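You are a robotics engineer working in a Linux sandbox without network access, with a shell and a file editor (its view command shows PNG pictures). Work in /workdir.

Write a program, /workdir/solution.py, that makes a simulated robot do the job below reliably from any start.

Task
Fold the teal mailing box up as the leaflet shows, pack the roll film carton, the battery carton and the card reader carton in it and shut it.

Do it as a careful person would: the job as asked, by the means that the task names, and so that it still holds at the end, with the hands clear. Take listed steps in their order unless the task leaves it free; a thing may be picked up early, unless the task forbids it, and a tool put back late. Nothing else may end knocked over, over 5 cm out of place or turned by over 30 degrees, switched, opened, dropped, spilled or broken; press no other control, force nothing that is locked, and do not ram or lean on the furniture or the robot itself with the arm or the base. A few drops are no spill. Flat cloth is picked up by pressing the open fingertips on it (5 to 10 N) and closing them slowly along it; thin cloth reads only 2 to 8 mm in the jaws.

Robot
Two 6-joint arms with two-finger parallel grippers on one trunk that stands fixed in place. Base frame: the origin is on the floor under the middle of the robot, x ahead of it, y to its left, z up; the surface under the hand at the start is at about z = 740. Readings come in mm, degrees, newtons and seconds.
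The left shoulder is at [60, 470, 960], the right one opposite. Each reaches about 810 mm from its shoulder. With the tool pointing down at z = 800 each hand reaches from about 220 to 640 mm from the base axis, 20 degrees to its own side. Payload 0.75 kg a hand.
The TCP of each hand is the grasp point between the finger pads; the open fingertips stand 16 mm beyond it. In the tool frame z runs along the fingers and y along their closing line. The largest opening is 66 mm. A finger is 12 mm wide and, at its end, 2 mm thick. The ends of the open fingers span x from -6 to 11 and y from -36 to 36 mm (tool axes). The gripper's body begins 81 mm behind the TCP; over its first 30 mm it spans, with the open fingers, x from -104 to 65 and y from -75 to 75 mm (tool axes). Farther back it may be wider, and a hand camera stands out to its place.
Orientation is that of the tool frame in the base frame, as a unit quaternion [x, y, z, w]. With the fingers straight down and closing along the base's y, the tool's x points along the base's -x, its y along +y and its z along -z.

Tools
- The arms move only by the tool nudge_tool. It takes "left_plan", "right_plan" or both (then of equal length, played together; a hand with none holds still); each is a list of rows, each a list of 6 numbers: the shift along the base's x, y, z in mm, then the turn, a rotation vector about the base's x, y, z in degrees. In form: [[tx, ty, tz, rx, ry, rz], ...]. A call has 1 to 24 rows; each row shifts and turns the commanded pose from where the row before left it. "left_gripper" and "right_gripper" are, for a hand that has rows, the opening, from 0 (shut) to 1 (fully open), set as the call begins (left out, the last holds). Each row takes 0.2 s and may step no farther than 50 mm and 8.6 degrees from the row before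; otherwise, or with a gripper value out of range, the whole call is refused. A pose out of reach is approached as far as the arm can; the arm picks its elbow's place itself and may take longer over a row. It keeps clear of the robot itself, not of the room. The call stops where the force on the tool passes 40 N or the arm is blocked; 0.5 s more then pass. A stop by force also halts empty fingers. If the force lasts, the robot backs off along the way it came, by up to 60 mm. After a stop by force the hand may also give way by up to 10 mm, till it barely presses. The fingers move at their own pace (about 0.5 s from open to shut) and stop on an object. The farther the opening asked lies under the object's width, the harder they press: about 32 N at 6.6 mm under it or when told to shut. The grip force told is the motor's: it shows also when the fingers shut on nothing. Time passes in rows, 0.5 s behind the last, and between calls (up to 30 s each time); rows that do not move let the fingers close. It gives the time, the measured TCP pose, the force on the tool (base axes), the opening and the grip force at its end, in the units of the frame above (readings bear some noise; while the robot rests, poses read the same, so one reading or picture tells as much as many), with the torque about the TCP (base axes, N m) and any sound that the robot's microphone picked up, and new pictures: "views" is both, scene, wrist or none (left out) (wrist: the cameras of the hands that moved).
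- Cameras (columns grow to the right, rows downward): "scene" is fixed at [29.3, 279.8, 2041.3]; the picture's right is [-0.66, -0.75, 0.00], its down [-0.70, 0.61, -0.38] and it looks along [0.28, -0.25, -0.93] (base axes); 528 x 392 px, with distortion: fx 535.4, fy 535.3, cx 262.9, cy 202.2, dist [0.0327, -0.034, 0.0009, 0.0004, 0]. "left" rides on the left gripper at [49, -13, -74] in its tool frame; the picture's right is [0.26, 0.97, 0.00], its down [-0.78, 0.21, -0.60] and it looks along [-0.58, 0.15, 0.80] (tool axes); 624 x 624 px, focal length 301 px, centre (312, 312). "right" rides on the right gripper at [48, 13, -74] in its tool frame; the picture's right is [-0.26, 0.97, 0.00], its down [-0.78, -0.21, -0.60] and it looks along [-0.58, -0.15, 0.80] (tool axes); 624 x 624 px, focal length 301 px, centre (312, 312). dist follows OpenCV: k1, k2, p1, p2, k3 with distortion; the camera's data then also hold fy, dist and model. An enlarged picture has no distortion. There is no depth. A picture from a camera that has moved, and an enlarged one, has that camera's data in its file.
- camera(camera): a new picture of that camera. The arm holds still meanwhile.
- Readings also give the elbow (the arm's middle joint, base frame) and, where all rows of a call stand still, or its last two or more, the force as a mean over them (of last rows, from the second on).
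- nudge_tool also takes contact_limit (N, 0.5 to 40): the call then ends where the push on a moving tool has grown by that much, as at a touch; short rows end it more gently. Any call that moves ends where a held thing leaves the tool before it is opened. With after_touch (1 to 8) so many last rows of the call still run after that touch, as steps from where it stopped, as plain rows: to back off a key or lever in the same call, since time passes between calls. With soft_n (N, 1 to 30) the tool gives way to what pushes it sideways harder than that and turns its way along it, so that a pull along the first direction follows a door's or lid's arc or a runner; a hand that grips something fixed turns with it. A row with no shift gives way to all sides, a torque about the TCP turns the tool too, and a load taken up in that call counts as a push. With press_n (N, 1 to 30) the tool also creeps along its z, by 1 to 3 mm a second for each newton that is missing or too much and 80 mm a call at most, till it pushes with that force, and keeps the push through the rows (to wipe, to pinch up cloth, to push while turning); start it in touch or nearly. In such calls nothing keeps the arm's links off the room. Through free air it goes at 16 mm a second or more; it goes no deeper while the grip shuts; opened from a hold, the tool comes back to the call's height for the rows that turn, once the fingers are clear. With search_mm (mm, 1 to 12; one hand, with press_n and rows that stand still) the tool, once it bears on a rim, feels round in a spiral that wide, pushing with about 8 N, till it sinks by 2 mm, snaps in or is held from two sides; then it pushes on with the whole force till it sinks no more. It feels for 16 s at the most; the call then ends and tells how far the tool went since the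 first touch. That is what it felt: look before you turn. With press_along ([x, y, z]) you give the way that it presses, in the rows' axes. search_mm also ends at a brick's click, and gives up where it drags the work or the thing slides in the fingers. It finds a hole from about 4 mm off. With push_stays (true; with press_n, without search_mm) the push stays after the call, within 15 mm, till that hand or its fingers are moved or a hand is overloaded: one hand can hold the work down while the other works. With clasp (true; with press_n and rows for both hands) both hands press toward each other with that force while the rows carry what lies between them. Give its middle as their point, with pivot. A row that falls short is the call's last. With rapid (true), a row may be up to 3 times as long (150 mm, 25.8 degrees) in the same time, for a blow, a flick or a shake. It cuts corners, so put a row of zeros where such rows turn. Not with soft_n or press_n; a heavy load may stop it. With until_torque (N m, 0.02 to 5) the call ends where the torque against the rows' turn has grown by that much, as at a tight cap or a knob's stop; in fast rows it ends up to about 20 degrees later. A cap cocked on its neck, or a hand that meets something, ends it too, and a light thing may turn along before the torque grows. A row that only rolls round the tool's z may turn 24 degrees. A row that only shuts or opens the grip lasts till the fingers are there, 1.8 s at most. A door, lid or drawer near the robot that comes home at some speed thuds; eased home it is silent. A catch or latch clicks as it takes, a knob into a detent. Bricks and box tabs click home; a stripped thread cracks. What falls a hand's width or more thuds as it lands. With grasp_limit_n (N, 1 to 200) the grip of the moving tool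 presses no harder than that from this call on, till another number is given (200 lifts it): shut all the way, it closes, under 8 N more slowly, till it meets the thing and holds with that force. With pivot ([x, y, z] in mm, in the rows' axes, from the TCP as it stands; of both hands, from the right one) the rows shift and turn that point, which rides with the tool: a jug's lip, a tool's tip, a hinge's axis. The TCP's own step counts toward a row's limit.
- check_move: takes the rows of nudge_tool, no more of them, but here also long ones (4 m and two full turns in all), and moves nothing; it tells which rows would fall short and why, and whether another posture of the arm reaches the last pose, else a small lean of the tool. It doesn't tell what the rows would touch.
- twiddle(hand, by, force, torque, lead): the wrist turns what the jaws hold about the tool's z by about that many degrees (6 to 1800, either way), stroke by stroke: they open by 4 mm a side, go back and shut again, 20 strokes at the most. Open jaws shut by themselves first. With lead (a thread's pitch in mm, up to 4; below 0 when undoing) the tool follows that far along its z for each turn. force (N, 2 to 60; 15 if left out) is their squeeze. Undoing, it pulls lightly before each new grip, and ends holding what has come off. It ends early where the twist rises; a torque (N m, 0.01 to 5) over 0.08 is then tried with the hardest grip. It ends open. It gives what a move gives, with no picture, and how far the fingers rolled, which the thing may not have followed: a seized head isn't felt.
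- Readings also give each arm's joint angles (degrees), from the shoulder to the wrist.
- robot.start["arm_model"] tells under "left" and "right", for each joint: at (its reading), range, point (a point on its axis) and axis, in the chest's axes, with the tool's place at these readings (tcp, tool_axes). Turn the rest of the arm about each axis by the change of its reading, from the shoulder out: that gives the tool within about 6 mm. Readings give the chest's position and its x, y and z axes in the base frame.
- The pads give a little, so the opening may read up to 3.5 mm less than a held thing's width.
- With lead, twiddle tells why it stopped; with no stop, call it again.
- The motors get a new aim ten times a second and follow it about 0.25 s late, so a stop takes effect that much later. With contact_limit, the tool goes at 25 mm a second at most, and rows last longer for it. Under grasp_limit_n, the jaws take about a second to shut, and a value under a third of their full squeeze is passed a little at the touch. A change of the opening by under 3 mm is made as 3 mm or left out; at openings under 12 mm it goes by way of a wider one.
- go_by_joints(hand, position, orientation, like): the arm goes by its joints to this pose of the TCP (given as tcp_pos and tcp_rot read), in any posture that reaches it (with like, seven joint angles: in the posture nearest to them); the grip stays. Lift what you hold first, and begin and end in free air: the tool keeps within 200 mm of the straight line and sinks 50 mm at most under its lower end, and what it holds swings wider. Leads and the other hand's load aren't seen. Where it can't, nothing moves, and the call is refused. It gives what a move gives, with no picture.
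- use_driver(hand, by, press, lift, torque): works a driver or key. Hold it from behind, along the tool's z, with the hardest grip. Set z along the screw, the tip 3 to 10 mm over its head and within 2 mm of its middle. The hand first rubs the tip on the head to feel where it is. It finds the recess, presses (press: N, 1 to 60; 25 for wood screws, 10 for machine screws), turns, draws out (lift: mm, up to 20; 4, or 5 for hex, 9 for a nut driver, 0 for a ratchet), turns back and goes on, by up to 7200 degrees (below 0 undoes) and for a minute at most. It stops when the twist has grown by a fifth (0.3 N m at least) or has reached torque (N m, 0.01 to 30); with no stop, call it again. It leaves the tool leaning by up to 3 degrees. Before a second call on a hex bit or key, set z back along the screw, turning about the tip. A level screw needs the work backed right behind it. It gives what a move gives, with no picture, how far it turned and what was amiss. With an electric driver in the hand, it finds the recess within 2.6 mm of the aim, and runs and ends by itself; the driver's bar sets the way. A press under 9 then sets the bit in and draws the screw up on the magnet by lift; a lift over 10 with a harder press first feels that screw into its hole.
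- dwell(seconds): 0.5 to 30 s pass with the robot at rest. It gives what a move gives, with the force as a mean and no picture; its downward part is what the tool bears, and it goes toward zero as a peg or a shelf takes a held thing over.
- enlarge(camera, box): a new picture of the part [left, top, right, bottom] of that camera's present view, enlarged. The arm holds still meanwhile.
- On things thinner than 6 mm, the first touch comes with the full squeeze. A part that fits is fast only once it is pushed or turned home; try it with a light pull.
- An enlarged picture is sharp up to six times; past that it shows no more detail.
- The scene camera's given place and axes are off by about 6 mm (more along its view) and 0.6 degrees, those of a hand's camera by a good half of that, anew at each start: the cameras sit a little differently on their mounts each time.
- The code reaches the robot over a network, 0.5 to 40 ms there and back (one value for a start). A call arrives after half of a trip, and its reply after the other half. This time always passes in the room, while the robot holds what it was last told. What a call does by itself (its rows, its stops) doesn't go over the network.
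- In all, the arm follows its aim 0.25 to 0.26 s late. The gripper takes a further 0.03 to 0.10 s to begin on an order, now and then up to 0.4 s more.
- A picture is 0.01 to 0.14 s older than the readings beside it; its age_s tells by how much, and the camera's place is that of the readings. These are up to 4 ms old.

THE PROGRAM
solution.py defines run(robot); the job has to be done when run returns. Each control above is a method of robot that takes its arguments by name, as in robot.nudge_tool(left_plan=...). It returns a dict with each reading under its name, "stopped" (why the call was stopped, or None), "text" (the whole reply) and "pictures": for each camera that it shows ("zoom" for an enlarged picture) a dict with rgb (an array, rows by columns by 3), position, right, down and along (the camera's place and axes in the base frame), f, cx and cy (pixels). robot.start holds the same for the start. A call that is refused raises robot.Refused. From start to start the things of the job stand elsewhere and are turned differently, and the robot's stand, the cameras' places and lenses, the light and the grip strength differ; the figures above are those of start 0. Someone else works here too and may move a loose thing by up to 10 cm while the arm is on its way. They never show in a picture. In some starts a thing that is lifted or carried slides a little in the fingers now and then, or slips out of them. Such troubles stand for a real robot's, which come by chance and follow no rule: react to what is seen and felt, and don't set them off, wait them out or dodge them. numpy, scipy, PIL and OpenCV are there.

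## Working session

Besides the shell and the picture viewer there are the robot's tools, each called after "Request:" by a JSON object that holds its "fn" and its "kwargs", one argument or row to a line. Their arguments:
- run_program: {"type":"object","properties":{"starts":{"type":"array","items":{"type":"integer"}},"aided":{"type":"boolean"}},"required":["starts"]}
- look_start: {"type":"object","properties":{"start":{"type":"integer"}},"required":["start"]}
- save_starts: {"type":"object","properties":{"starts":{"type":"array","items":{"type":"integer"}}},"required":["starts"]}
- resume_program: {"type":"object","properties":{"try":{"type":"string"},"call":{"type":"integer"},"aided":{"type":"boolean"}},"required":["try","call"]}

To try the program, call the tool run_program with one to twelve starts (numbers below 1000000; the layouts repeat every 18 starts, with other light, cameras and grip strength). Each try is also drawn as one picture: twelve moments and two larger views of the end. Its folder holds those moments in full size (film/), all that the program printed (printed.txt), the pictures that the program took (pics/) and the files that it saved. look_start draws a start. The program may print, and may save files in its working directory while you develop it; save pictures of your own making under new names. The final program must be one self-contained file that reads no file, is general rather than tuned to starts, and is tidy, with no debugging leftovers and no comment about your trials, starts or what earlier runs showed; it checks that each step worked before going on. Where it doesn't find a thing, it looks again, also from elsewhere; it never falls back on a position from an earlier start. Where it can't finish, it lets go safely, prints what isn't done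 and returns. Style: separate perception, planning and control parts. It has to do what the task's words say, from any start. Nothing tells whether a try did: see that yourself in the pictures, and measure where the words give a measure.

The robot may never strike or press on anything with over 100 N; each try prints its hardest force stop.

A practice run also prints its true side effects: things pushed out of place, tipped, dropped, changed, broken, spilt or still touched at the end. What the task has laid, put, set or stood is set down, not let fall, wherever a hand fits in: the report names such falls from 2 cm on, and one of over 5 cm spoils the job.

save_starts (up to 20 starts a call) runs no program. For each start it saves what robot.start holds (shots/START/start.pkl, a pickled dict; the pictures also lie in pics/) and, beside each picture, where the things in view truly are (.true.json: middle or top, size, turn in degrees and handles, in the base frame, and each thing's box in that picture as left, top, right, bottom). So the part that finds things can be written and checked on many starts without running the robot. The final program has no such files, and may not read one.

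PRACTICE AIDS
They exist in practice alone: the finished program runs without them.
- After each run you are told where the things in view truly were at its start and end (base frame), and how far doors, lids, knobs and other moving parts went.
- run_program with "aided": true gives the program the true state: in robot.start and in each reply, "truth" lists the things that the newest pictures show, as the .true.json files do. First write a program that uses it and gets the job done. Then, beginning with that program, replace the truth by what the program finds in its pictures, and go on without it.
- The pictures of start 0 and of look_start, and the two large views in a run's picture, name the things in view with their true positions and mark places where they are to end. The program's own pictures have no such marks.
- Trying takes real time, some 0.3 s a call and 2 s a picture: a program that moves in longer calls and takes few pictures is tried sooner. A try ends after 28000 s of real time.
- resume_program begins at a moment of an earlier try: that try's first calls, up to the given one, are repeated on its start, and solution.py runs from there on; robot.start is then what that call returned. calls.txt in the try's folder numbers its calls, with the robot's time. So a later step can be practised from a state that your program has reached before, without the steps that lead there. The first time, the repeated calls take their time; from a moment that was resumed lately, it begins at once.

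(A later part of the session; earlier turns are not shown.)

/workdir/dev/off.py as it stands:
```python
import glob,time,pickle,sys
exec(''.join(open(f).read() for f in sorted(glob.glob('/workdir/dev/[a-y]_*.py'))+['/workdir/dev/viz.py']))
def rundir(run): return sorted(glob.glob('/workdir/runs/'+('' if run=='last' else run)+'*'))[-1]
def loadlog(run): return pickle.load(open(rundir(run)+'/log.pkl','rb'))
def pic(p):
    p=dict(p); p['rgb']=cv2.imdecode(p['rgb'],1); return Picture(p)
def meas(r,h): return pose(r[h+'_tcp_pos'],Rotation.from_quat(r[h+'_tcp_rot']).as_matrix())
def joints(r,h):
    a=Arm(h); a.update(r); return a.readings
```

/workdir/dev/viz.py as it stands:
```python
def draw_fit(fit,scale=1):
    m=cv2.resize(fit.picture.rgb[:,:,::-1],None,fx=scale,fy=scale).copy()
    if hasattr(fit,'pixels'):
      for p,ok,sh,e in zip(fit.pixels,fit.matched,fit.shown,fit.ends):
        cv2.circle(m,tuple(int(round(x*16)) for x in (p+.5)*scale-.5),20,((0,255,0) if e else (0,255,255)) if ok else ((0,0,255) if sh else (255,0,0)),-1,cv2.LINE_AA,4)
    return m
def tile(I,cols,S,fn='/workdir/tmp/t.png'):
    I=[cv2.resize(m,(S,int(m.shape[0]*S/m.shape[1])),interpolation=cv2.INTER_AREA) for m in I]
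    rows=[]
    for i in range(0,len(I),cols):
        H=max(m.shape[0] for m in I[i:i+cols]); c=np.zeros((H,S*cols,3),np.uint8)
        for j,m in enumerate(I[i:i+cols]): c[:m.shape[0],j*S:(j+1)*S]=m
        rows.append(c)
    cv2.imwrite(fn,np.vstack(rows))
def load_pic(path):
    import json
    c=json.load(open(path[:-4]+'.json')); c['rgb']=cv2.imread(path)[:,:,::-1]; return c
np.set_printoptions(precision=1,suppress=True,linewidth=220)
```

Request:
{"fn": "run_program", "kwargs": {
  "starts": [1,4,7,12,15,10],
  "aided": true
}}

```text
start 1: the program ran to its end; ended at 58 s after 21 calls; force stops 0; side effects: none; picture: runs/050_start1/film.png
truly, at the start (base frame, mm): teal mailing box middle [360.0, 111.0, 741.0], turned -12.0 degrees; roll film carton middle [604.0, -172.0, 762.0], turned 100.0 degrees; teal mailing box inside top [361.0, 112.0, 743.0], turned -12.0 degrees; battery carton middle [519.0, -177.0, 759.0], turned 91.0 degrees; card reader carton middle [435.0, -190.0, 758.0], turned 99.0 degrees; teal mailing box back wall middle [381.0, 207.0, 741.0], turned to -0.0 degrees (shut 90.0, open 0.0); teal mailing box right side middle [471.0, 87.0, 741.0], turned to -0.0 degrees (shut 90.0, open 0.0); teal mailing box right back ear middle [492.0, 182.0, 741.0], turned to 0.0 degrees (shut 90.0, open 0.0); teal mailing box front wall middle [340.0, 15.0, 741.0], turned to -0.0 degrees (shut 90.0, open 0.0); teal mailing box left side middle [250.0, 135.0, 741.0], turned to -0.0 degrees (shut 90.0, open 0.0); teal mailing box left back ear middle [271.0, 230.0, 741.0], turned to 0.0 degrees (shut 90.0, open 0.0); teal mailing box lid middle [401.0, 298.0, 741.0], turned to 0.0 degrees (shut 90.0, open 0.0); teal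 mailing box right front ear middle [450.0, -8.0, 741.0], turned to -0.0 degrees (shut 90.0, open 0.0); teal mailing box wall top middle [333.0, -14.0, 741.0], turned to -0.0 degrees (shut 90.0, open 0.0); teal mailing box right lid wing middle [501.0, 279.0, 741.0], turned to 0.0 degrees (shut 90.0, open 0.0); teal mailing box left front ear middle [229.0, 39.0, 741.0], turned to -0.0 degrees (shut 90.0, open 0.0)
truly, at the end (base frame, mm): teal mailing box middle [360.0, 111.0, 741.0], turned -12.0 degrees; roll film carton middle [604.0, -172.0, 762.0], turned 100.0 degrees; teal mailing box inside top [361.0, 112.0, 743.0], turned -12.0 degrees; battery carton middle [519.0, -177.0, 759.0], turned 91.0 degrees; card reader carton middle [435.0, -190.0, 758.0], turned 99.0 degrees; teal mailing box lid flap middle [420.0, 384.0, 741.0], turned to 0.0 degrees (shut 90.0, open 0.0); teal mailing box left lid wing middle [302.0, 322.0, 741.0], turned to 0.0 degrees (shut 90.0, open 0.0); yellow plug middle [489.0, -401.0, 747.0], turned -90.0 degrees; teal mailing box lid middle [401.0, 298.0, 741.0], turned to 0.0 degrees (shut 90.0, open 0.0); green plug middle [497.0, -364.0, 746.0], turned -90.0 degrees; blue plug middle [499.0, 610.0, 746.0], turned -90.0 degrees; white plug middle [500.0, -330.0, 745.0], turned -90.0 degrees; teal mailing box left back ear middle [271.0, 230.0, 741.0], turned to 0.0 degrees (shut 90.0, open 0.0); red plug middle [499.0, 650.0, 746.0], turned -90.0 degrees; teal mailing box right lid wing middle [501.0, 279.0, 741.0], turned to 0.0 degrees (shut 90.0, open 0.0); teal mailing box back wall middle [381.0, 207.0, 741.0], turned to -0.0 degrees (shut 90.0, open 0.0)
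truly, parts that move: teal mailing box back wall turns from 90 (shut) to 0 (open) degrees: -0 at the start, -0 to -0 on the way, -0 at the end; teal mailing box right side turns from 90 (shut) to 0 (open) degrees: -0 at the start, -0 to -0 on the way, -0 at the end; teal mailing box right back ear turns from 90 (shut) to 0 (open) degrees: 0 at the start, 0 to 0 on the way, 0 at the end; teal mailing box front wall turns from 90 (shut) to 0 (open) degrees: -0 at the start, -0 to -0 on the way, -0 at the end; teal mailing box left side turns from 90 (shut) to 0 (open) degrees: -0 at the start, -0 to -0 on the way, -0 at the end; teal mailing box left back ear turns from 90 (shut) to 0 (open) degrees: 0 at the start, 0 to 0 on the way, 0 at the end; teal mailing box lid turns from 90 (shut) to 0 (open) degrees: 0 at the start, 0 to 0 on the way, 0 at the end; teal mailing box right front ear turns from 90 (shut) to 0 (open) degrees: -0 at the start, -0 to -0 on the way, -0 at the end
TROUBLE the right hand can't reach [ 605. -175.  848.]

start 4: the program ran to its end; ended at 77 s after 29 calls; force stops 0; side effects: none; picture: runs/050_start4/film.png
truly, at the start (base frame, mm): teal mailing box middle [487.0, 131.0, 741.0], turned 26.0 degrees; roll film carton middle [401.0, -154.0, 762.0], turned -78.0 degrees; teal mailing box inside top [487.0, 133.0, 743.0], turned 26.0 degrees; battery carton middle [485.0, -145.0, 759.0], turned -87.0 degrees; card reader carton middle [569.0, -129.0, 758.0], turned -79.0 degrees; teal mailing box left back ear middle [343.0, 168.0, 741.0], turned to 0.0 degrees (shut 90.0, open 0.0); teal mailing box back wall middle [444.0, 219.0, 741.0], turned to -0.0 degrees (shut 90.0, open 0.0); teal mailing box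 left side middle [386.0, 81.0, 741.0], turned to -0.0 degrees (shut 90.0, open 0.0); teal mailing box left lid wing middle [310.0, 260.0, 741.0], turned to 0.0 degrees (shut 90.0, open 0.0); teal mailing box lid middle [403.0, 303.0, 741.0], turned to 0.0 degrees (shut 90.0, open 0.0); teal mailing box right back ear middle [545.0, 269.0, 741.0], turned to 0.0 degrees (shut 90.0, open 0.0); teal mailing box left front ear middle [429.0, -6.0, 741.0], turned to -0.0 degrees (shut 90.0, open 0.0); teal mailing box lid flap middle [363.0, 382.0, 741.0], turned to 0.0 degrees (shut 90.0, open 0.0); teal mailing box front wall middle [531.0, 43.0, 741.0], turned to -0.0 degrees (shut 90.0, open 0.0); teal mailing box right lid wing middle [493.0, 351.0, 741.0], turned to 0.0 degrees (shut 90.0, open 0.0); teal mailing box right side middle [589.0, 181.0, 741.0], turned to -0.0 degrees (shut 90.0, open 0.0)
truly, at the end (base frame, mm): teal mailing box middle [487.0, 131.0, 741.0], turned 26.0 degrees; roll film carton middle [401.0, -154.0, 762.0], turned -78.0 degrees; teal mailing box inside top [487.0, 133.0, 743.0], turned 26.0 degrees; battery carton middle [485.0, -145.0, 759.0], turned -87.0 degrees; card reader carton middle [569.0, -129.0, 758.0], turned -79.0 degrees; mail order work board middle [485.0, -142.0, 744.0], turned -82.0 degrees; teal mailing box inner wall middle [557.0, -10.0, 741.0], turned to -0.0 degrees (shut 90.0, open 0.0); white plug middle [550.0, -280.0, 745.0], turned -90.0 degrees; teal mailing box wall top middle [544.0, 16.0, 741.0], turned to -0.0 degrees (shut 90.0, open 0.0); green plug middle [547.0, -314.0, 746.0], turned -90.0 degrees; teal mailing box front wall middle [531.0, 43.0, 741.0], turned to -0.0 degrees (shut 90.0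, open 0.0); teal mailing box left front ear middle [429.0, -6.0, 741.0], turned to -0.0 degrees (shut 90.0, open 0.0); yellow plug middle [539.0, -351.0, 747.0], turned -90.0 degrees; white lead middle [720.0, -280.0, 743.0]; green lead middle [720.0, -315.0, 743.0]; teal mailing box right front ear middle [632.0, 94.0, 741.0], turned to -0.0 degrees (shut 90.0, open 0.0)
truly, parts that move: teal mailing box left back ear turns from 90 (shut) to 0 (open) degrees: 0 at the start, 0 to 0 on the way, 0 at the end; teal mailing box back wall turns from 90 (shut) to 0 (open) degrees: -0 at the start, -0 to -0 on the way, -0 at the end; teal mailing box left side turns from 90 (shut) to 0 (open) degrees: -0 at the start, -0 to -0 on the way, -0 at the end; teal mailing box left lid wing turns from 90 (shut) to 0 (open) degrees: 0 at the start, 0 to 0 on the way, 0 at the end; teal mailing box lid turns from 90 (shut) to 0 (open) degrees: 0 at the start, 0 to 0 on the way, 0 at the end; teal mailing box right back ear turns from 90 (shut) to 0 (open) degrees: 0 at the start, 0 to 0 on the way, 0 at the end; teal mailing box left front ear turns from 90 (shut) to 0 (open) degrees: -0 at the start, -0 to -0 on the way, -0 at the end; teal mailing box lid flap turns from 90 (shut) to 0 (open) degrees: 0 at the start, 0 to 0 on the way, 0 at the end

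start 7: the program ran to its end; ended at 68 s after 28 calls; force stops 0; side effects: none; picture: runs/050_start7/film.png
truly, at the start (base frame, mm): teal mailing box middle [304.0, 108.0, 741.0], turned -18.0 degrees; roll film carton middle [335.0, -228.0, 762.0], turned -100.0 degrees; teal mailing box inside top [304.0, 110.0, 743.0], turned -18.0 degrees; battery carton middle [417.0, -251.0, 759.0], turned -109.0 degrees; card reader carton middle [500.0, -267.0, 758.0], turned -101.0 degrees; white plug middle [450.0, -380.0, 745.0], turned -90.0 degrees; green plug middle [447.0, -414.0, 746.0], turned -90.0 degrees; yellow plug middle [439.0, -451.0, 747.0], turned -90.0 degrees; teal mailing box front wall middle [274.0, 15.0, 741.0], turned to -0.0 degrees (shut 90.0, open 0.0); mail order work board middle [417.0, -248.0, 744.0], turned -104.0 degrees; teal mailing box left side middle [196.0, 143.0, 741.0], turned to -0.0 degrees (shut 90.0, open 0.0); teal mailing box wall top middle [264.0, -14.0, 741.0], turned to -0.0 degrees (shut 90.0, open 0.0); teal mailing box left front ear middle [166.0, 50.0, 741.0], turned to -0.0 degrees (shut 90.0, open 0.0); teal mailing box inner wall middle [255.0, -42.0, 741.0], turned to -0.0 degrees (shut 90.0, open 0.0); teal mailing box back wall middle [334.0, 202.0, 741.0], turned to -0.0 degrees (shut 90.0, open 0.0); white lead middle [620.0, -380.0, 743.0]
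truly, at the end (base frame, mm): teal mailing box middle [304.0, 108.0, 741.0], turned -18.0 degrees; roll film carton middle [335.0, -228.0, 762.0], turned -100.0 degrees; teal mailing box inside top [304.0, 110.0, 743.0], turned -18.0 degrees; battery carton middle [417.0, -251.0, 759.0], turned -109.0 degrees; card reader carton middle [500.0, -267.0, 758.0], turned -101.0 degrees; mail order work board middle [417.0, -248.0, 744.0], turned -104.0 degrees; white plug middle [450.0, -380.0, 745.0], turned -90.0 degrees; green plug middle [447.0, -414.0, 746.0], turned -90.0 degrees; white lead middle [620.0, -380.0, 743.0]; green lead middle [620.0, -415.0, 743.0]; yellow plug middle [439.0, -451.0, 747.0], turned -90.0 degrees; yellow lead middle [620.0, -450.0, 743.0]; teal mailing box right front ear middle [381.0, -19.0, 741.0], turned to -0.0 degrees (shut 90.0, open 0.0); teal mailing box lid flap middle [389.0, 374.0, 741.0], turned to 0.0 degrees (shut 90.0, open 0.0); teal mailing box left lid wing middle [266.0, 325.0, 741.0], turned to 0.0 degrees (shut 90.0, open 0.0); blue plug middle [450.0, 560.0, 746.0], turned -90.0 degrees
truly, parts that move: teal mailing box front wall turns from 90 (shut) to 0 (open) degrees: -0 at the start, -0 to -0 on the way, -0 at the end; teal mailing box left side turns from 90 (shut) to 0 (open) degrees: -0 at the start, -0 to -0 on the way, -0 at the end; teal mailing box wall top turns from 90 (shut) to 0 (open) degrees: -0 at the start, -0 to -0 on the way, -0 at the end; teal mailing box left front ear turns from 90 (shut) to 0 (open) degrees: -0 at the start, -0 to -0 on the way, -0 at the end; teal mailing box inner wall turns from 90 (shut) to 0 (open) degrees: -0 at the start, -0 to -0 on the way, -0 at the end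; teal mailing box back wall turns from 90 (shut) to 0 (open) degrees: -0 at the start, -0 to -0 on the way, -0 at the end; teal mailing box lid flap turns from 90 (shut) to 0 (open) degrees: 0 at the start, 0 to 0 on the way, 0 at the end; teal mailing box left lid wing turns from 90 (shut) to 0 (open) degrees: 0 at the start, 0 to 0 on the way, 0 at the end

start 12: the program ran to its end; ended at 76 s after 29 calls; force stops 0; side effects: none; picture: runs/050_start12/film.png
truly, at the start (base frame, mm): teal mailing box middle [437.0, 149.0, 741.0], turned -8.0 degrees; roll film carton middle [417.0, -311.0, 762.0], turned 4.0 degrees; teal mailing box inside top [437.0, 151.0, 743.0], turned -8.0 degrees; battery carton middle [420.0, -226.0, 759.0], turned -5.0 degrees; card reader carton middle [415.0, -141.0, 758.0], turned 3.0 degrees; mail order work board middle [417.0, -226.0, 744.0], turned 0.0 degrees; white plug middle [550.0, -280.0, 745.0], turned -90.0 degrees; teal mailing box left front ear middle [311.0, 68.0, 741.0], turned to -0.0 degrees (shut 90.0, open 0.0); teal mailing box left side middle [324.0, 165.0, 741.0], turned to -0.0 degrees (shut 90.0, open 0.0); green plug middle [547.0, -314.0, 746.0], turned -90.0 degrees; yellow plug middle [539.0, -351.0, 747.0], turned -90.0 degrees; teal mailing box inner wall middle [415.0, -7.0, 741.0], turned to -0.0 degrees (shut 90.0, open 0.0); teal mailing box left back ear middle [338.0, 262.0, 741.0], turned to 0.0 degrees (shut 90.0, open 0.0); teal mailing box front wall middle [423.0, 52.0, 741.0], turned to -0.0 degrees (shut 90.0, open 0.0); teal mailing box wall top middle [419.0, 22.0, 741.0], turned to -0.0 degrees (shut 90.0, open 0.0); teal mailing box back wall middle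 [450.0, 247.0, 741.0], turned to -0.0 degrees (shut 90.0, open 0.0)
truly, at the end (base frame, mm): teal mailing box middle [437.0, 149.0, 741.0], turned -8.0 degrees; roll film carton middle [417.0, -311.0, 762.0], turned 4.0 degrees; teal mailing box inside top [437.0, 151.0, 743.0], turned -8.0 degrees; battery carton middle [420.0, -226.0, 759.0], turned -5.0 degrees; card reader carton middle [415.0, -141.0, 758.0], turned 3.0 degrees; mail order work board middle [417.0, -226.0, 744.0], turned 0.0 degrees; teal mailing box inner wall middle [415.0, -7.0, 741.0], turned to -0.0 degrees (shut 90.0, open 0.0); teal mailing box wall top middle [419.0, 22.0, 741.0], turned to -0.0 degrees (shut 90.0, open 0.0); white plug middle [550.0, -280.0, 745.0], turned -90.0 degrees; teal mailing box front wall middle [423.0, 52.0, 741.0], turned to -0.0 degrees (shut 90.0, open 0.0); green plug middle [547.0, -314.0, 746.0], turned -90.0 degrees; teal mailing box right front ear middle [535.0, 37.0, 741.0], turned to -0.0 degrees (shut 90.0, open 0.0); teal mailing box left front ear middle [311.0, 68.0, 741.0], turned to -0.0 degrees (shut 90.0, open 0.0); yellow plug middle [539.0, -351.0, 747.0], turned -90.0 degrees; teal mailing box left lid wing middle [362.0, 356.0, 741.0], turned to 0.0 degrees (shut 90.0, open 0.0); teal mailing box lid flap middle [475.0, 426.0, 741.0], turned to 0.0 degrees (shut 90.0, open 0.0)
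truly, parts that move: teal mailing box left front ear turns from 90 (shut) to 0 (open) degrees: -0 at the start, -0 to -0 on the way, -0 at the end; teal mailing box left side turns from 90 (shut) to 0 (open) degrees: -0 at the start, -0 to -0 on the way, -0 at the end; teal mailing box inner wall turns from 90 (shut) to 0 (open) degrees: -0 at the start, -0 to -0 on the way, -0 at the end; teal mailing box left back ear turns from 90 (shut) to 0 (open) degrees: 0 at the start, 0 to 0 on the way, 0 at the end; teal mailing box front wall turns from 90 (shut) to 0 (open) degrees: -0 at the start, -0 to -0 on the way, -0 at the end; teal mailing box wall top turns from 90 (shut) to 0 (open) degrees: -0 at the start, -0 to -0 on the way, -0 at the end; teal mailing box back wall turns from 90 (shut) to 0 (open) degrees: -0 at the start, -0 to -0 on the way, -0 at the end; teal mailing box left lid wing turns from 90 (shut) to 0 (open) degrees: 0 at the start, 0 to 0 on the way, 0 at the end

start 15: the program ran to its end; ended at 68 s after 27 calls; force stops 0; side effects: none; picture: runs/050_start15/film.png
truly, at the start (base frame, mm): teal mailing box middle [346.0, 163.0, 741.0], turned -180.0 degrees; roll film carton middle [329.0, -221.0, 762.0], turned -79.0 degrees; teal mailing box inside top [346.0, 161.0, 743.0], turned -180.0 degrees; battery carton middle [414.0, -214.0, 759.0], turned -88.0 degrees; card reader carton middle [498.0, -199.0, 758.0], turned -80.0 degrees; mail order work board middle [413.0, -211.0, 744.0], turned -83.0 degrees; teal mailing box lid flap middle [348.0, -117.0, 741.0], turned to 0.0 degrees (shut 90.0, open 0.0); white plug middle [500.0, -330.0, 745.0], turned -90.0 degrees; teal mailing box lid middle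 [347.0, -29.0, 741.0], turned to 0.0 degrees (shut 90.0, open 0.0); teal mailing box right side middle [232.0, 162.0, 741.0], turned to -0.0 degrees (shut 90.0, open 0.0); teal mailing box right back ear middle [233.0, 64.0, 741.0], turned to 0.0 degrees (shut 90.0, open 0.0); teal mailing box left lid wing middle [449.0, -31.0, 741.0], turned to 0.0 degrees (shut 90.0, open 0.0); green plug middle [497.0, -364.0, 746.0], turned -90.0 degrees; teal mailing box back wall middle [346.0, 64.0, 741.0], turned to -0.0 degrees (shut 90.0, open 0.0); teal mailing box right lid wing middle [245.0, -33.0, 741.0], turned to 0.0 degrees (shut 90.0, open 0.0); teal mailing box right front ear middle [232.0, 259.0, 741.0], turned to -0.0 degrees (shut 90.0, open 0.0)
truly, at the end (base frame, mm): teal mailing box middle [346.0, 163.0, 741.0], turned -180.0 degrees; roll film carton middle [329.0, -221.0, 762.0], turned -79.0 degrees; teal mailing box inside top [346.0, 161.0, 743.0], turned -180.0 degrees; battery carton middle [414.0, -214.0, 759.0], turned -88.0 degrees; card reader carton middle [498.0, -199.0, 758.0], turned -80.0 degrees; mail order work board middle [413.0, -211.0, 744.0], turned -83.0 degrees; white plug middle [500.0, -330.0, 745.0], turned -90.0 degrees; green plug middle [497.0, -364.0, 746.0], turned -90.0 degrees; teal mailing box lid flap middle [348.0, -117.0, 741.0], turned to 0.0 degrees (shut 90.0, open 0.0); teal mailing box left lid wing middle [449.0, -31.0, 741.0], turned to 0.0 degrees (shut 90.0, open 0.0); yellow plug middle [489.0, -401.0, 747.0], turned -90.0 degrees; white lead middle [670.0, -330.0, 743.0]; teal mailing box lid middle [347.0, -29.0, 741.0], turned to 0.0 degrees (shut 90.0, open 0.0); green lead middle [670.0, -365.0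, 743.0]; yellow lead middle [670.0, -400.0, 743.0]; teal mailing box left back ear middle [459.0, 66.0, 741.0], turned to 0.0 degrees (shut 90.0, open 0.0)
truly, parts that move: teal mailing box lid flap turns from 90 (shut) to 0 (open) degrees: 0 at the start, 0 to 0 on the way, 0 at the end; teal mailing box lid turns from 90 (shut) to 0 (open) degrees: 0 at the start, 0 to 0 on the way, 0 at the end; teal mailing box right side turns from 90 (shut) to 0 (open) degrees: -0 at the start, -0 to -0 on the way, -0 at the end; teal mailing box right back ear turns from 90 (shut) to 0 (open) degrees: 0 at the start, 0 to 0 on the way, 0 at the end; teal mailing box left lid wing turns from 90 (shut) to 0 (open) degrees: 0 at the start, 0 to 0 on the way, 0 at the end; teal mailing box back wall turns from 90 (shut) to 0 (open) degrees: -0 at the start, -0 to -0 on the way, -0 at the end; teal mailing box right lid wing turns from 90 (shut) to 0 (open) degrees: 0 at the start, 0 to 0 on the way, 0 at the end; teal mailing box right front ear turns from 90 (shut) to 0 (open) degrees: -0 at the start, -0 to -0 on the way, -0 at the end

start 10: the program ran to its end; ended at 73 s after 28 calls; force stops 0; side effects: none; picture: runs/050_start10/film.png
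truly, at the start (base frame, mm): teal mailing box middle [398.0, 139.0, 741.0], turned 28.0 degrees; roll film carton middle [391.0, -219.0, 762.0], turned -65.0 degrees; teal mailing box inside top [397.0, 140.0, 743.0], turned 28.0 degrees; battery carton middle [471.0, -191.0, 759.0], turned -74.0 degrees; card reader carton middle [549.0, -156.0, 758.0], turned -66.0 degrees; mail order work board middle [470.0, -188.0, 744.0], turned -69.0 degrees; teal mailing box left side middle [298.0, 85.0, 741.0], turned to -0.0 degrees (shut 90.0, open 0.0); teal mailing box left front ear middle [344.0, -1.0, 741.0], turned to -0.0 degrees (shut 90.0, open 0.0); teal mailing box left back ear middle [252.0, 171.0, 741.0], turned to 0.0 degrees (shut 90.0, open 0.0); teal mailing box front wall middle [444.0, 52.0, 741.0], turned to -0.0 degrees (shut 90.0, open 0.0); teal mailing box back wall middle [351.0, 225.0, 741.0], turned to -0.0 degrees (shut 90.0, open 0.0); teal mailing box wall top middle [458.0, 26.0, 741.0], turned to -0.0 degrees (shut 90.0, open 0.0); white plug middle [550.0, -330.0, 745.0], turned -90.0 degrees; teal mailing box inner wall middle [472.0, 0.0, 741.0], turned to -0.0 degrees (shut 90.0, open 0.0); green plug middle [547.0, -364.0, 746.0], turned -90.0 degrees; teal mailing box right side middle [497.0, 192.0, 741.0], turned to -0.0 degrees (shut 90.0, open 0.0)
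truly, at the end (base frame, mm): teal mailing box middle [398.0, 139.0, 741.0], turned 28.0 degrees; roll film carton middle [391.0, -219.0, 762.0], turned -65.0 degrees; teal mailing box inside top [397.0, 140.0, 743.0], turned 28.0 degrees; battery carton middle [471.0, -191.0, 759.0], turned -74.0 degrees; card reader carton middle [549.0, -156.0, 758.0], turned -66.0 degrees; mail order work board middle [470.0, -188.0, 744.0], turned -69.0 degrees; white plug middle [550.0, -330.0, 745.0], turned -90.0 degrees; teal mailing box inner wall middle [472.0, 0.0, 741.0], turned to -0.0 degrees (shut 90.0, open 0.0); green plug middle [547.0, -364.0, 746.0], turned -90.0 degrees; teal mailing box wall top middle [458.0, 26.0, 741.0], turned to -0.0 degrees (shut 90.0, open 0.0); teal mailing box front wall middle [444.0, 52.0, 741.0], turned to -0.0 degrees (shut 90.0, open 0.0); yellow plug middle [539.0, -401.0, 747.0], turned -90.0 degrees; white lead middle [720.0, -330.0, 743.0]; teal mailing box left front ear middle [344.0, -1.0, 741.0], turned to -0.0 degrees (shut 90.0, open 0.0); teal mailing box lid flap middle [265.0, 385.0, 741.0], turned to 0.0 degrees (shut 90.0, open 0.0); teal mailing box right front ear middle [543.0, 107.0, 741.0], turned to -0.0 degrees (shut 90.0, open 0.0)
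truly, parts that move: teal mailing box left side turns from 90 (shut) to 0 (open) degrees: -0 at the start, -0 to -0 on the way, -0 at the end; teal mailing box left front ear turns from 90 (shut) to 0 (open) degrees: -0 at the start, -0 to -0 on the way, -0 at the end; teal mailing box left back ear turns from 90 (shut) to 0 (open) degrees: 0 at the start, 0 to 0 on the way, 0 at the end; teal mailing box front wall turns from 90 (shut) to 0 (open) degrees: -0 at the start, -0 to -0 on the way, -0 at the end; teal mailing box back wall turns from 90 (shut) to 0 (open) degrees: -0 at the start, -0 to -0 on the way, -0 at the end; teal mailing box wall top turns from 90 (shut) to 0 (open) degrees: -0 at the start, -0 to -0 on the way, -0 at the end; teal mailing box inner wall turns from 90 (shut) to 0 (open) degrees: -0 at the start, -0 to -0 on the way, -0 at the end; teal mailing box right side turns from 90 (shut) to 0 (open) degrees: -0 at the start, -0 to -0 on the way, -0 at the end
```

```bash
cd /workdir; for d in runs/05[0-5]*; do echo $d; grep -v "fit left\|fit right\|^scene" $d/log.txt | cut -c1-200; grep "fit left\|fit right" $d/log.txt | awk '{printf "%s ",$5}'; echo; done
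```

```text
runs/050_start1
wall 1798321614.957658
#4 fit blank share 0.98 n 219 box [362.2 113.7 740. ] -12.3  TRUE [360.0, 111.0, 741.0]-12.0/0 
misfit [1.3 1.5 2.  1.2 1.5 1.6 1.6 1.8 1.3 2.3 2.3 0.6 1.3] [array([-0.9,  0. , -0.1,  3.5, -0.1, -2.1, -2.1,  0.6, -1.9, -0.1, -0.1, -0. ,  1.3,  1.7,  0.4]), array([ 0.5,  0.2, -0.3, -1.8, -0.3, -3
#20 fit scene share 0.97 n 221 box [361.7 107.4 739.4] -12.4  TRUE [360.0, 111.0, 741.0]-12.0/0 
CHECKPOINT survey 21
TROUBLE the right hand can't reach [ 605. -175.  848.]
real s 80
0.97 0.90 0.91 0.94 0.91 0.95 0.98 0.92 0.87 0.96 0.99 0.97 0.99 
runs/050_start10
wall 1798321644.1368427
#4 fit blank share 0.96 n 442 box [388.4 137.2 740. ] 28.7  TRUE [398.0, 139.0, 741.0]28.0/0 
misfit [2.3 0.9 2.7 0.9 1.5 1.1 1.8 4.7 3.7 1.7 2.6 3.2 1.1] [array([ 0.5, -0. ,  0. , -1. , -1.5,  1.7,  1.8, -1.3,  0.3, -0.1, -0.1, -0.1, -1.5,  1.2,  0.1]), array([-0.7, -0. ,  0.4,  1.5, -0.7, -1
#20 fit scene share 0.96 n 443 box [400.8 138.8 738.6] 28.3  TRUE [398.0, 139.0, 741.0]28.0/0 
CHECKPOINT survey 21
23 roll film carton 16 [391.0, -219.0, 762.0] -65.0
25 battery carton 16 [471.0, -191.0, 759.0] -74.0
28 card reader carton 6 [549.0, -156.0, 758.0] -66.0
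wall 1798321735.5303519
real s 91
0.95 0.95 0.91 0.78 0.90 0.93 0.98 0.89 0.85 0.95 0.91 0.97 0.98 
runs/050_start12
wall 1798321645.4822102
#4 fit blank share 0.94 n 501 box [440.4 142.3 740. ] -8.1  TRUE [437.0, 149.0, 741.0]-8.0/0 
misfit [4.6 2.2 3.4 2.9 3.2 2.2 1.4 1.1 0.9 0.6 1.1 0.9 1.4 1. ] [array([-0.2, -0. , -0.3,  1. ,  2.2,  3.2, -0.6,  1.6, -0.6,  0.1,  0.1,  0. ,  1.4,  0.5, -0. ]), array([ 0.9,  0.1, -0.1, -1.7,  0. 
#21 fit scene share 0.95 n 507 box [431.9 149.  739.4] -7.6  TRUE [437.0, 149.0, 741.0]-8.0/0 
CHECKPOINT survey 22
24 roll film carton 16 [417.0, -311.0, 762.0] 4.0
27 battery carton 16 [420.0, -226.0, 759.0] -5.0
29 card reader carton 16 [415.0, -141.0, 758.0] 3.0
wall 1798321737.4350107
real s 92
0.96 0.97 0.91 0.94 0.91 0.96 0.87 0.91 0.85 0.96 0.96 0.97 0.97 0.97 
runs/050_start15
wall 1798321615.1262035
#4 fit blank share 0.95 n 510 box [349.1 168.8 740. ] -179.2  TRUE [346.0, 163.0, 741.0]-180.0/0 
misfit [2.3 2.7 2.7 3.4 1.3 3.  1.3 1.9 5.  2.3 2.3 3.4 2.1] [array([ 0.7,  0.4, -0.5, -2.3,  2.1,  2.9, -2.9, -2.1,  0.1,  0.2, -0. , -0. , -0.4,  1.1,  0. ]), array([ 0.1,  0.4,  0. ,  0.1,  1.1,  0
#20 fit scene share 0.95 n 506 box [339.8 165.  737.9] -179.3  TRUE [346.0, 163.0, 741.0]-180.0/0 
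CHECKPOINT survey 21
23 roll film carton 16 [329.0, -221.0, 762.0] -79.0
25 battery carton 16 [414.0, -214.0, 759.0] -88.0
27 card reader carton 16 [498.0, -199.0, 758.0] -80.0
wall 1798321708.4664478
real s 93
0.95 0.98 0.97 0.95 0.85 0.93 0.98 0.91 0.87 0.98 0.96 0.94 0.95 
runs/050_start4
wall 1798321617.181273
#4 fit blank share 0.98 n 525 box [487.2 132.  740. ] 26.7  TRUE [487.0, 131.0, 741.0]26.0/0 
misfit [1.6 2.5 4.1 3.3 2.9 3.  1.9 4.3 6.  2.8 2.6 5.1 2.3 2.9] [array([-1.2,  0.3, -0.3,  1.9,  0.5, -2.7,  3.1,  3.5, -2.7, -0.3,  0. ,  0. ,  0.7,  1.6, -0.6]), array([-0.2,  0.6, -0.1,  1.1, -2.9
#21 fit scene share 0.98 n 524 box [491.8 133.4 737.5] 26.9  TRUE [487.0, 131.0, 741.0]26.0/0 
CHECKPOINT survey 22
24 roll film carton 16 [401.0, -154.0, 762.0] -78.0
26 battery carton 16 [485.0, -145.0, 759.0] -87.0
29 card reader carton -2 [569.0, -129.0, 758.0] -79.0
wall 1798321719.530629
real s 102
0.92 0.86 0.94 0.91 0.92 0.96 0.94 0.87 0.85 0.93 0.93 0.96 0.98 0.97 
runs/050_start7
wall 1798321616.6390738
#4 fit blank share 1.00 n 427 box [301.1 118.8 740. ] -17.3  TRUE [304.0, 108.0, 741.0]-18.0/0 
misfit [2.3 2.7 1.4 1.5 1.1 1.5 2.1 1.3 3.  3.1 2.1 2.6 2.1] [array([-0.2,  0.1, -0.1,  3. , -1. ,  1.5, -0.7, -0.9,  0.1, -0.4,  0.1,  0. ,  0.1,  0.9, -0.2]), array([ 0.1,  0.5, -0.6, -2.6,  2.7, -3
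#21 fit scene share 0.99 n 426 box [303.1 103.3 738.7] -18.7  TRUE [304.0, 108.0, 741.0]-18.0/0 
CHECKPOINT survey 22
24 roll film carton 16 [335.0, -228.0, 762.0] -100.0
26 battery carton 16 [417.0, -251.0, 759.0] -109.0
28 card reader carton 16 [500.0, -267.0, 758.0] -101.0
wall 1798321712.594334
real s 96
0.94 0.89 0.93 0.94 0.97 0.98 0.96 0.97 0.88 0.98 0.98 0.95 0.96 
```

```bash
cd /workdir
cat > tmp/c2.py <<'E'
exec(open('dev/off.py').read())
I=[]
for s in (1,4,7,10,12,15):
    C=loadlog(f'050_start{s}' if s!=1 else '050_start1/../050_start1')
    P=[(k,p) for c in C for k,p in (c[2].get('pictures') or {}).items()]
    Z=[p for k,p in P if k=='zoom']; 
    ims=[P[0][1],Z[-2],Z[-1],P[-1][1]]
    for p in ims:
        m=cv2.imdecode(p['rgb'],1)[:,:,::-1]; h,w=m.shape[:2]; c=np.zeros((max(h,int(w*.75)),w,3),'u1'); c[:h]=m; I.append(cv2.resize(c,(400,300)))
    print(s,[cv2.imdecode(p['rgb'],1).shape for p in ims],np.round(ims[0]['position']))
tile(I,4,400)
E
python3 tmp/c2.py
```

```text
1 [(392, 528, 3), (393, 528, 3), (393, 528, 3), (624, 624, 3)] [ 181.  267. 1701.]
4 [(392, 528, 3), (393, 528, 3), (393, 528, 3), (624, 624, 3)] [ 283.  -26. 1720.]
7 [(392, 528, 3), (393, 528, 3), (393, 528, 3), (624, 624, 3)] [  20.  -78. 1764.]
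10 [(392, 528, 3), (393, 528, 3), (393, 528, 3), (624, 624, 3)] [ -56. -571. 1862.]
12 [(392, 528, 3), (393, 528, 3), (393, 528, 3), (624, 624, 3)] [ 205.  289. 1793.]
15 [(392, 528, 3), (393, 528, 3), (393, 528, 3), (624, 624, 3)] [ 181.  267. 1701.]
```

View /workdir/tmp/t.png

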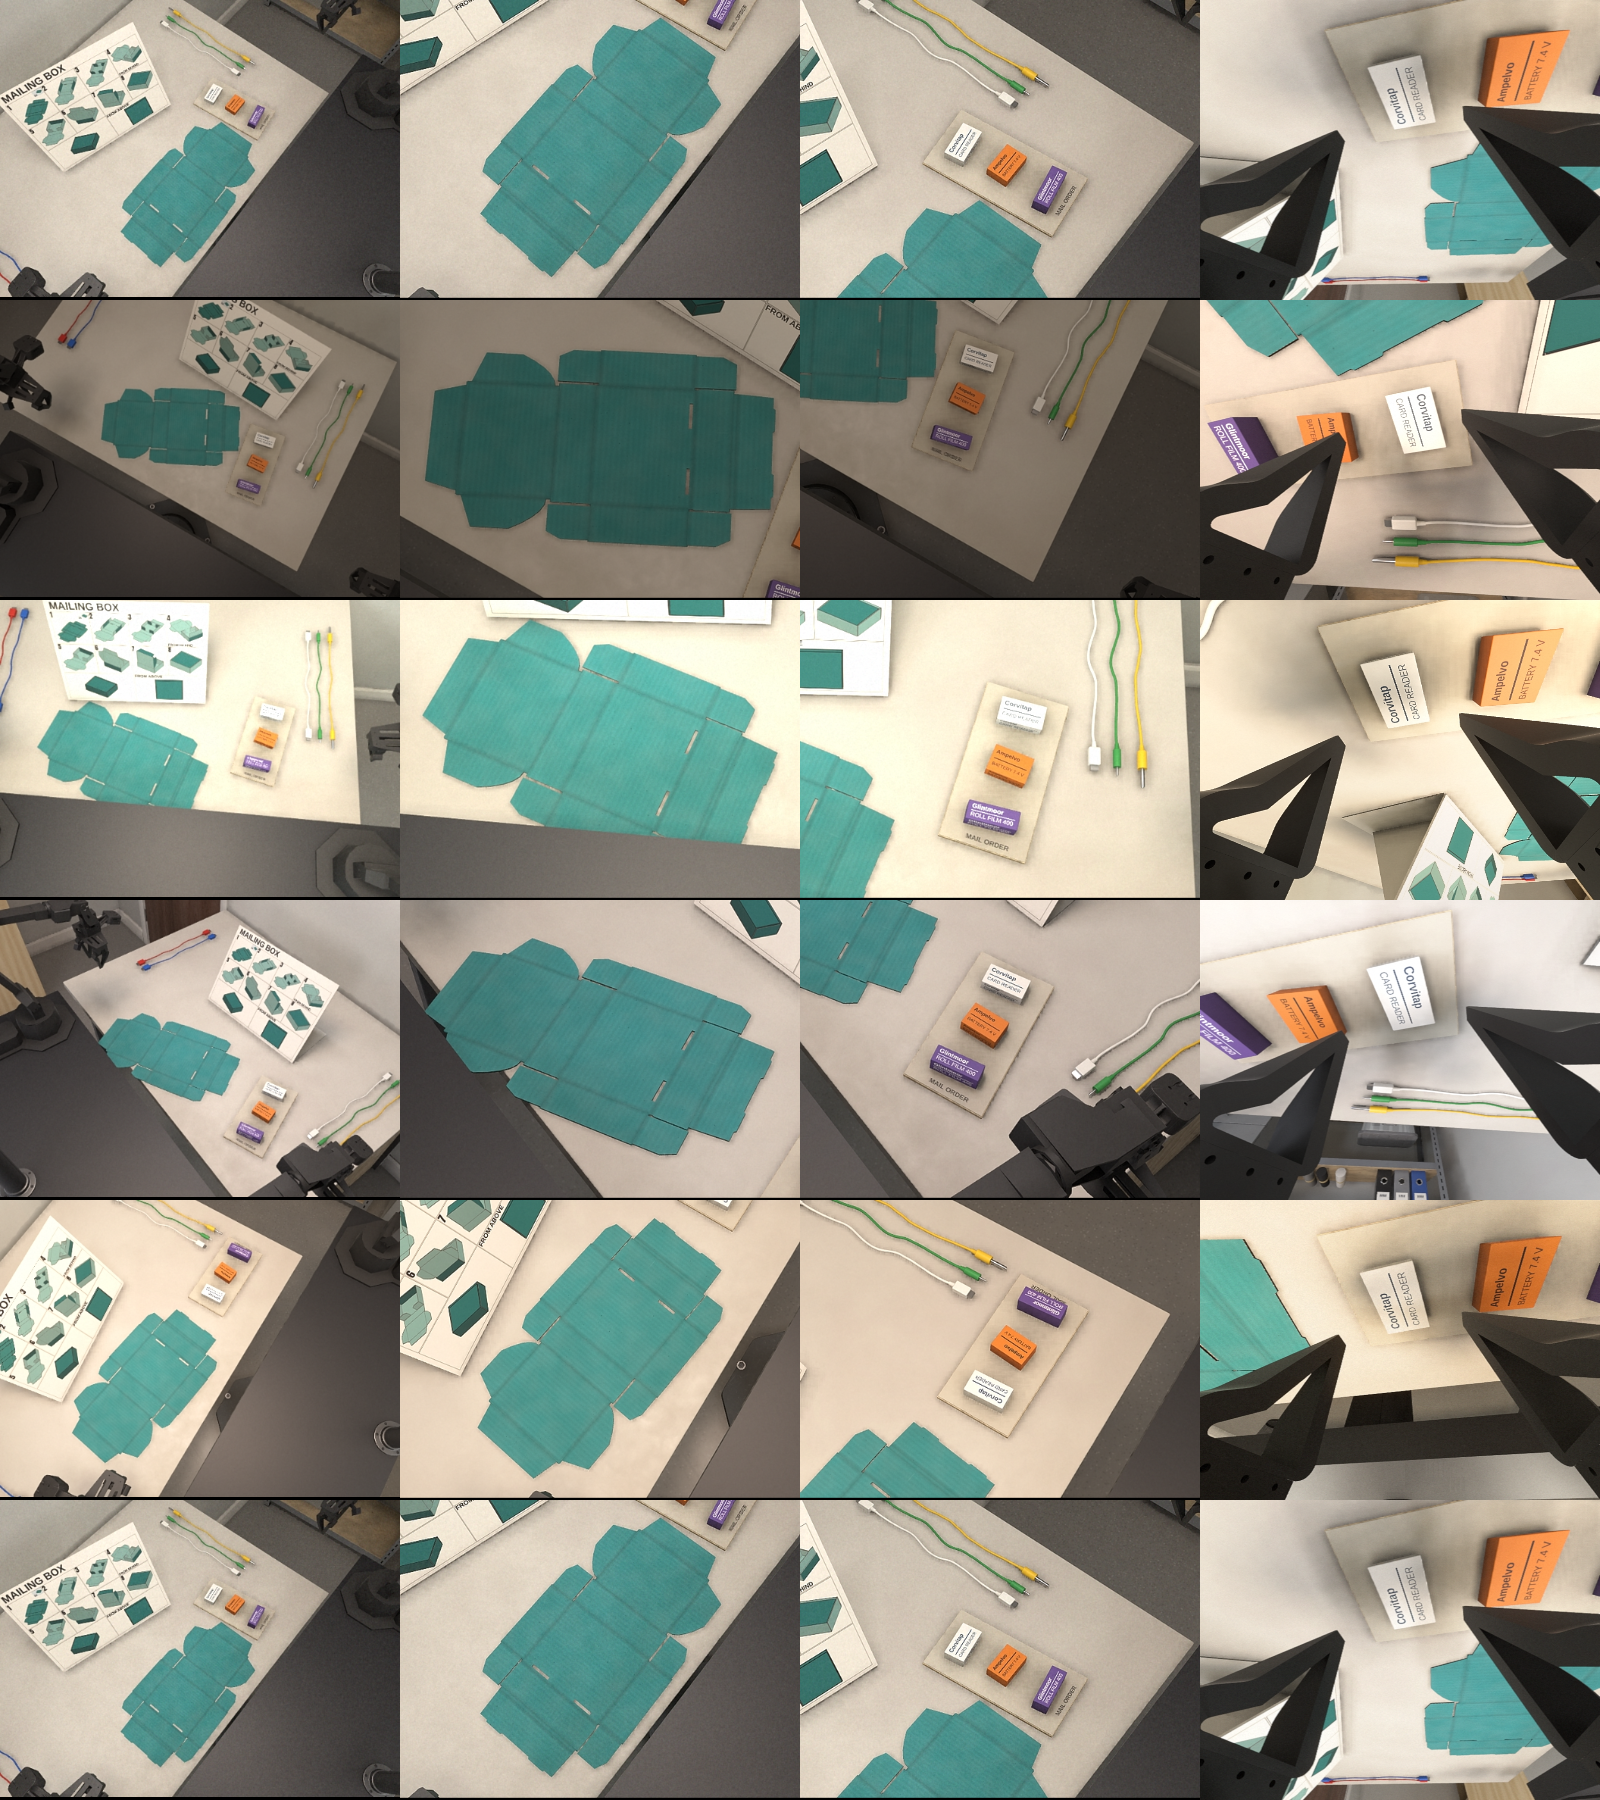

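```bash
cd /workdir; sed -i "s#^def rundir.*#def rundir(run): return '/workdir/runs/'+run if __import__('os').path.isdir('/workdir/runs/'+run) else sorted(glob.glob('/workdir/runs/'+('' if run=='last' else run)+'*'))[-1]#" dev/off.py; sed -i "s/for s in (1,4,7,10,12,15)/for s in (1,)/; s#f'050_start{s}' if s!=1 else '050_start1/../050_start1'#f'050_start{s}'#; s/(400,300)/(528,396)/; s/tile(I,4,400)/tile(I[:3],3,528)/" tmp/c2.py; python3 tmp/c2.py; python3 - <<'E'
import pickle,numpy as np
for s in range(18):
    p=pickle.load(open(f'/workdir/shots/{s}/start.pkl','rb'))['pictures']['scene']; print(s,np.round(p['position']),round(p['f']),end=' | ')
E
```

```text
1 [(392, 528, 3), (393, 528, 3), (393, 528, 3), (393, 528, 3)] [ 288.  758. 1474.]
0 [  29.  280. 2041.] 535 | 1 [ 288.  758. 1474.] 399 | 2 [  48.   45. 1736.] 520 | 3 [ 206.   10. 1735.] 473 | 4 [ 283.  -26. 1720.] 371 | 5 [ 105.  140. 1749.] 443 | 6 [  22.  214. 1724.] 456 | 7 [  20.  -78. 1764.] 482 | 8 [ 155.   83. 1752.] 520 | 9 [ -11. -104. 2058.] 535 | 10 [ -56. -571. 1862.] 535 | 11 [ 230.   43. 1729.] 426 | 12 [ 205.  289. 1793.] 462 | 13 [ 284.  653. 1545.] 374 | 14 [ 194.  108. 1760.] 470 | 15 [ 181.  267. 1701.] 400 | 16 [-103.  119. 2018.] 535 | 17 [ 218.  -36. 1812.] 369 | 
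```

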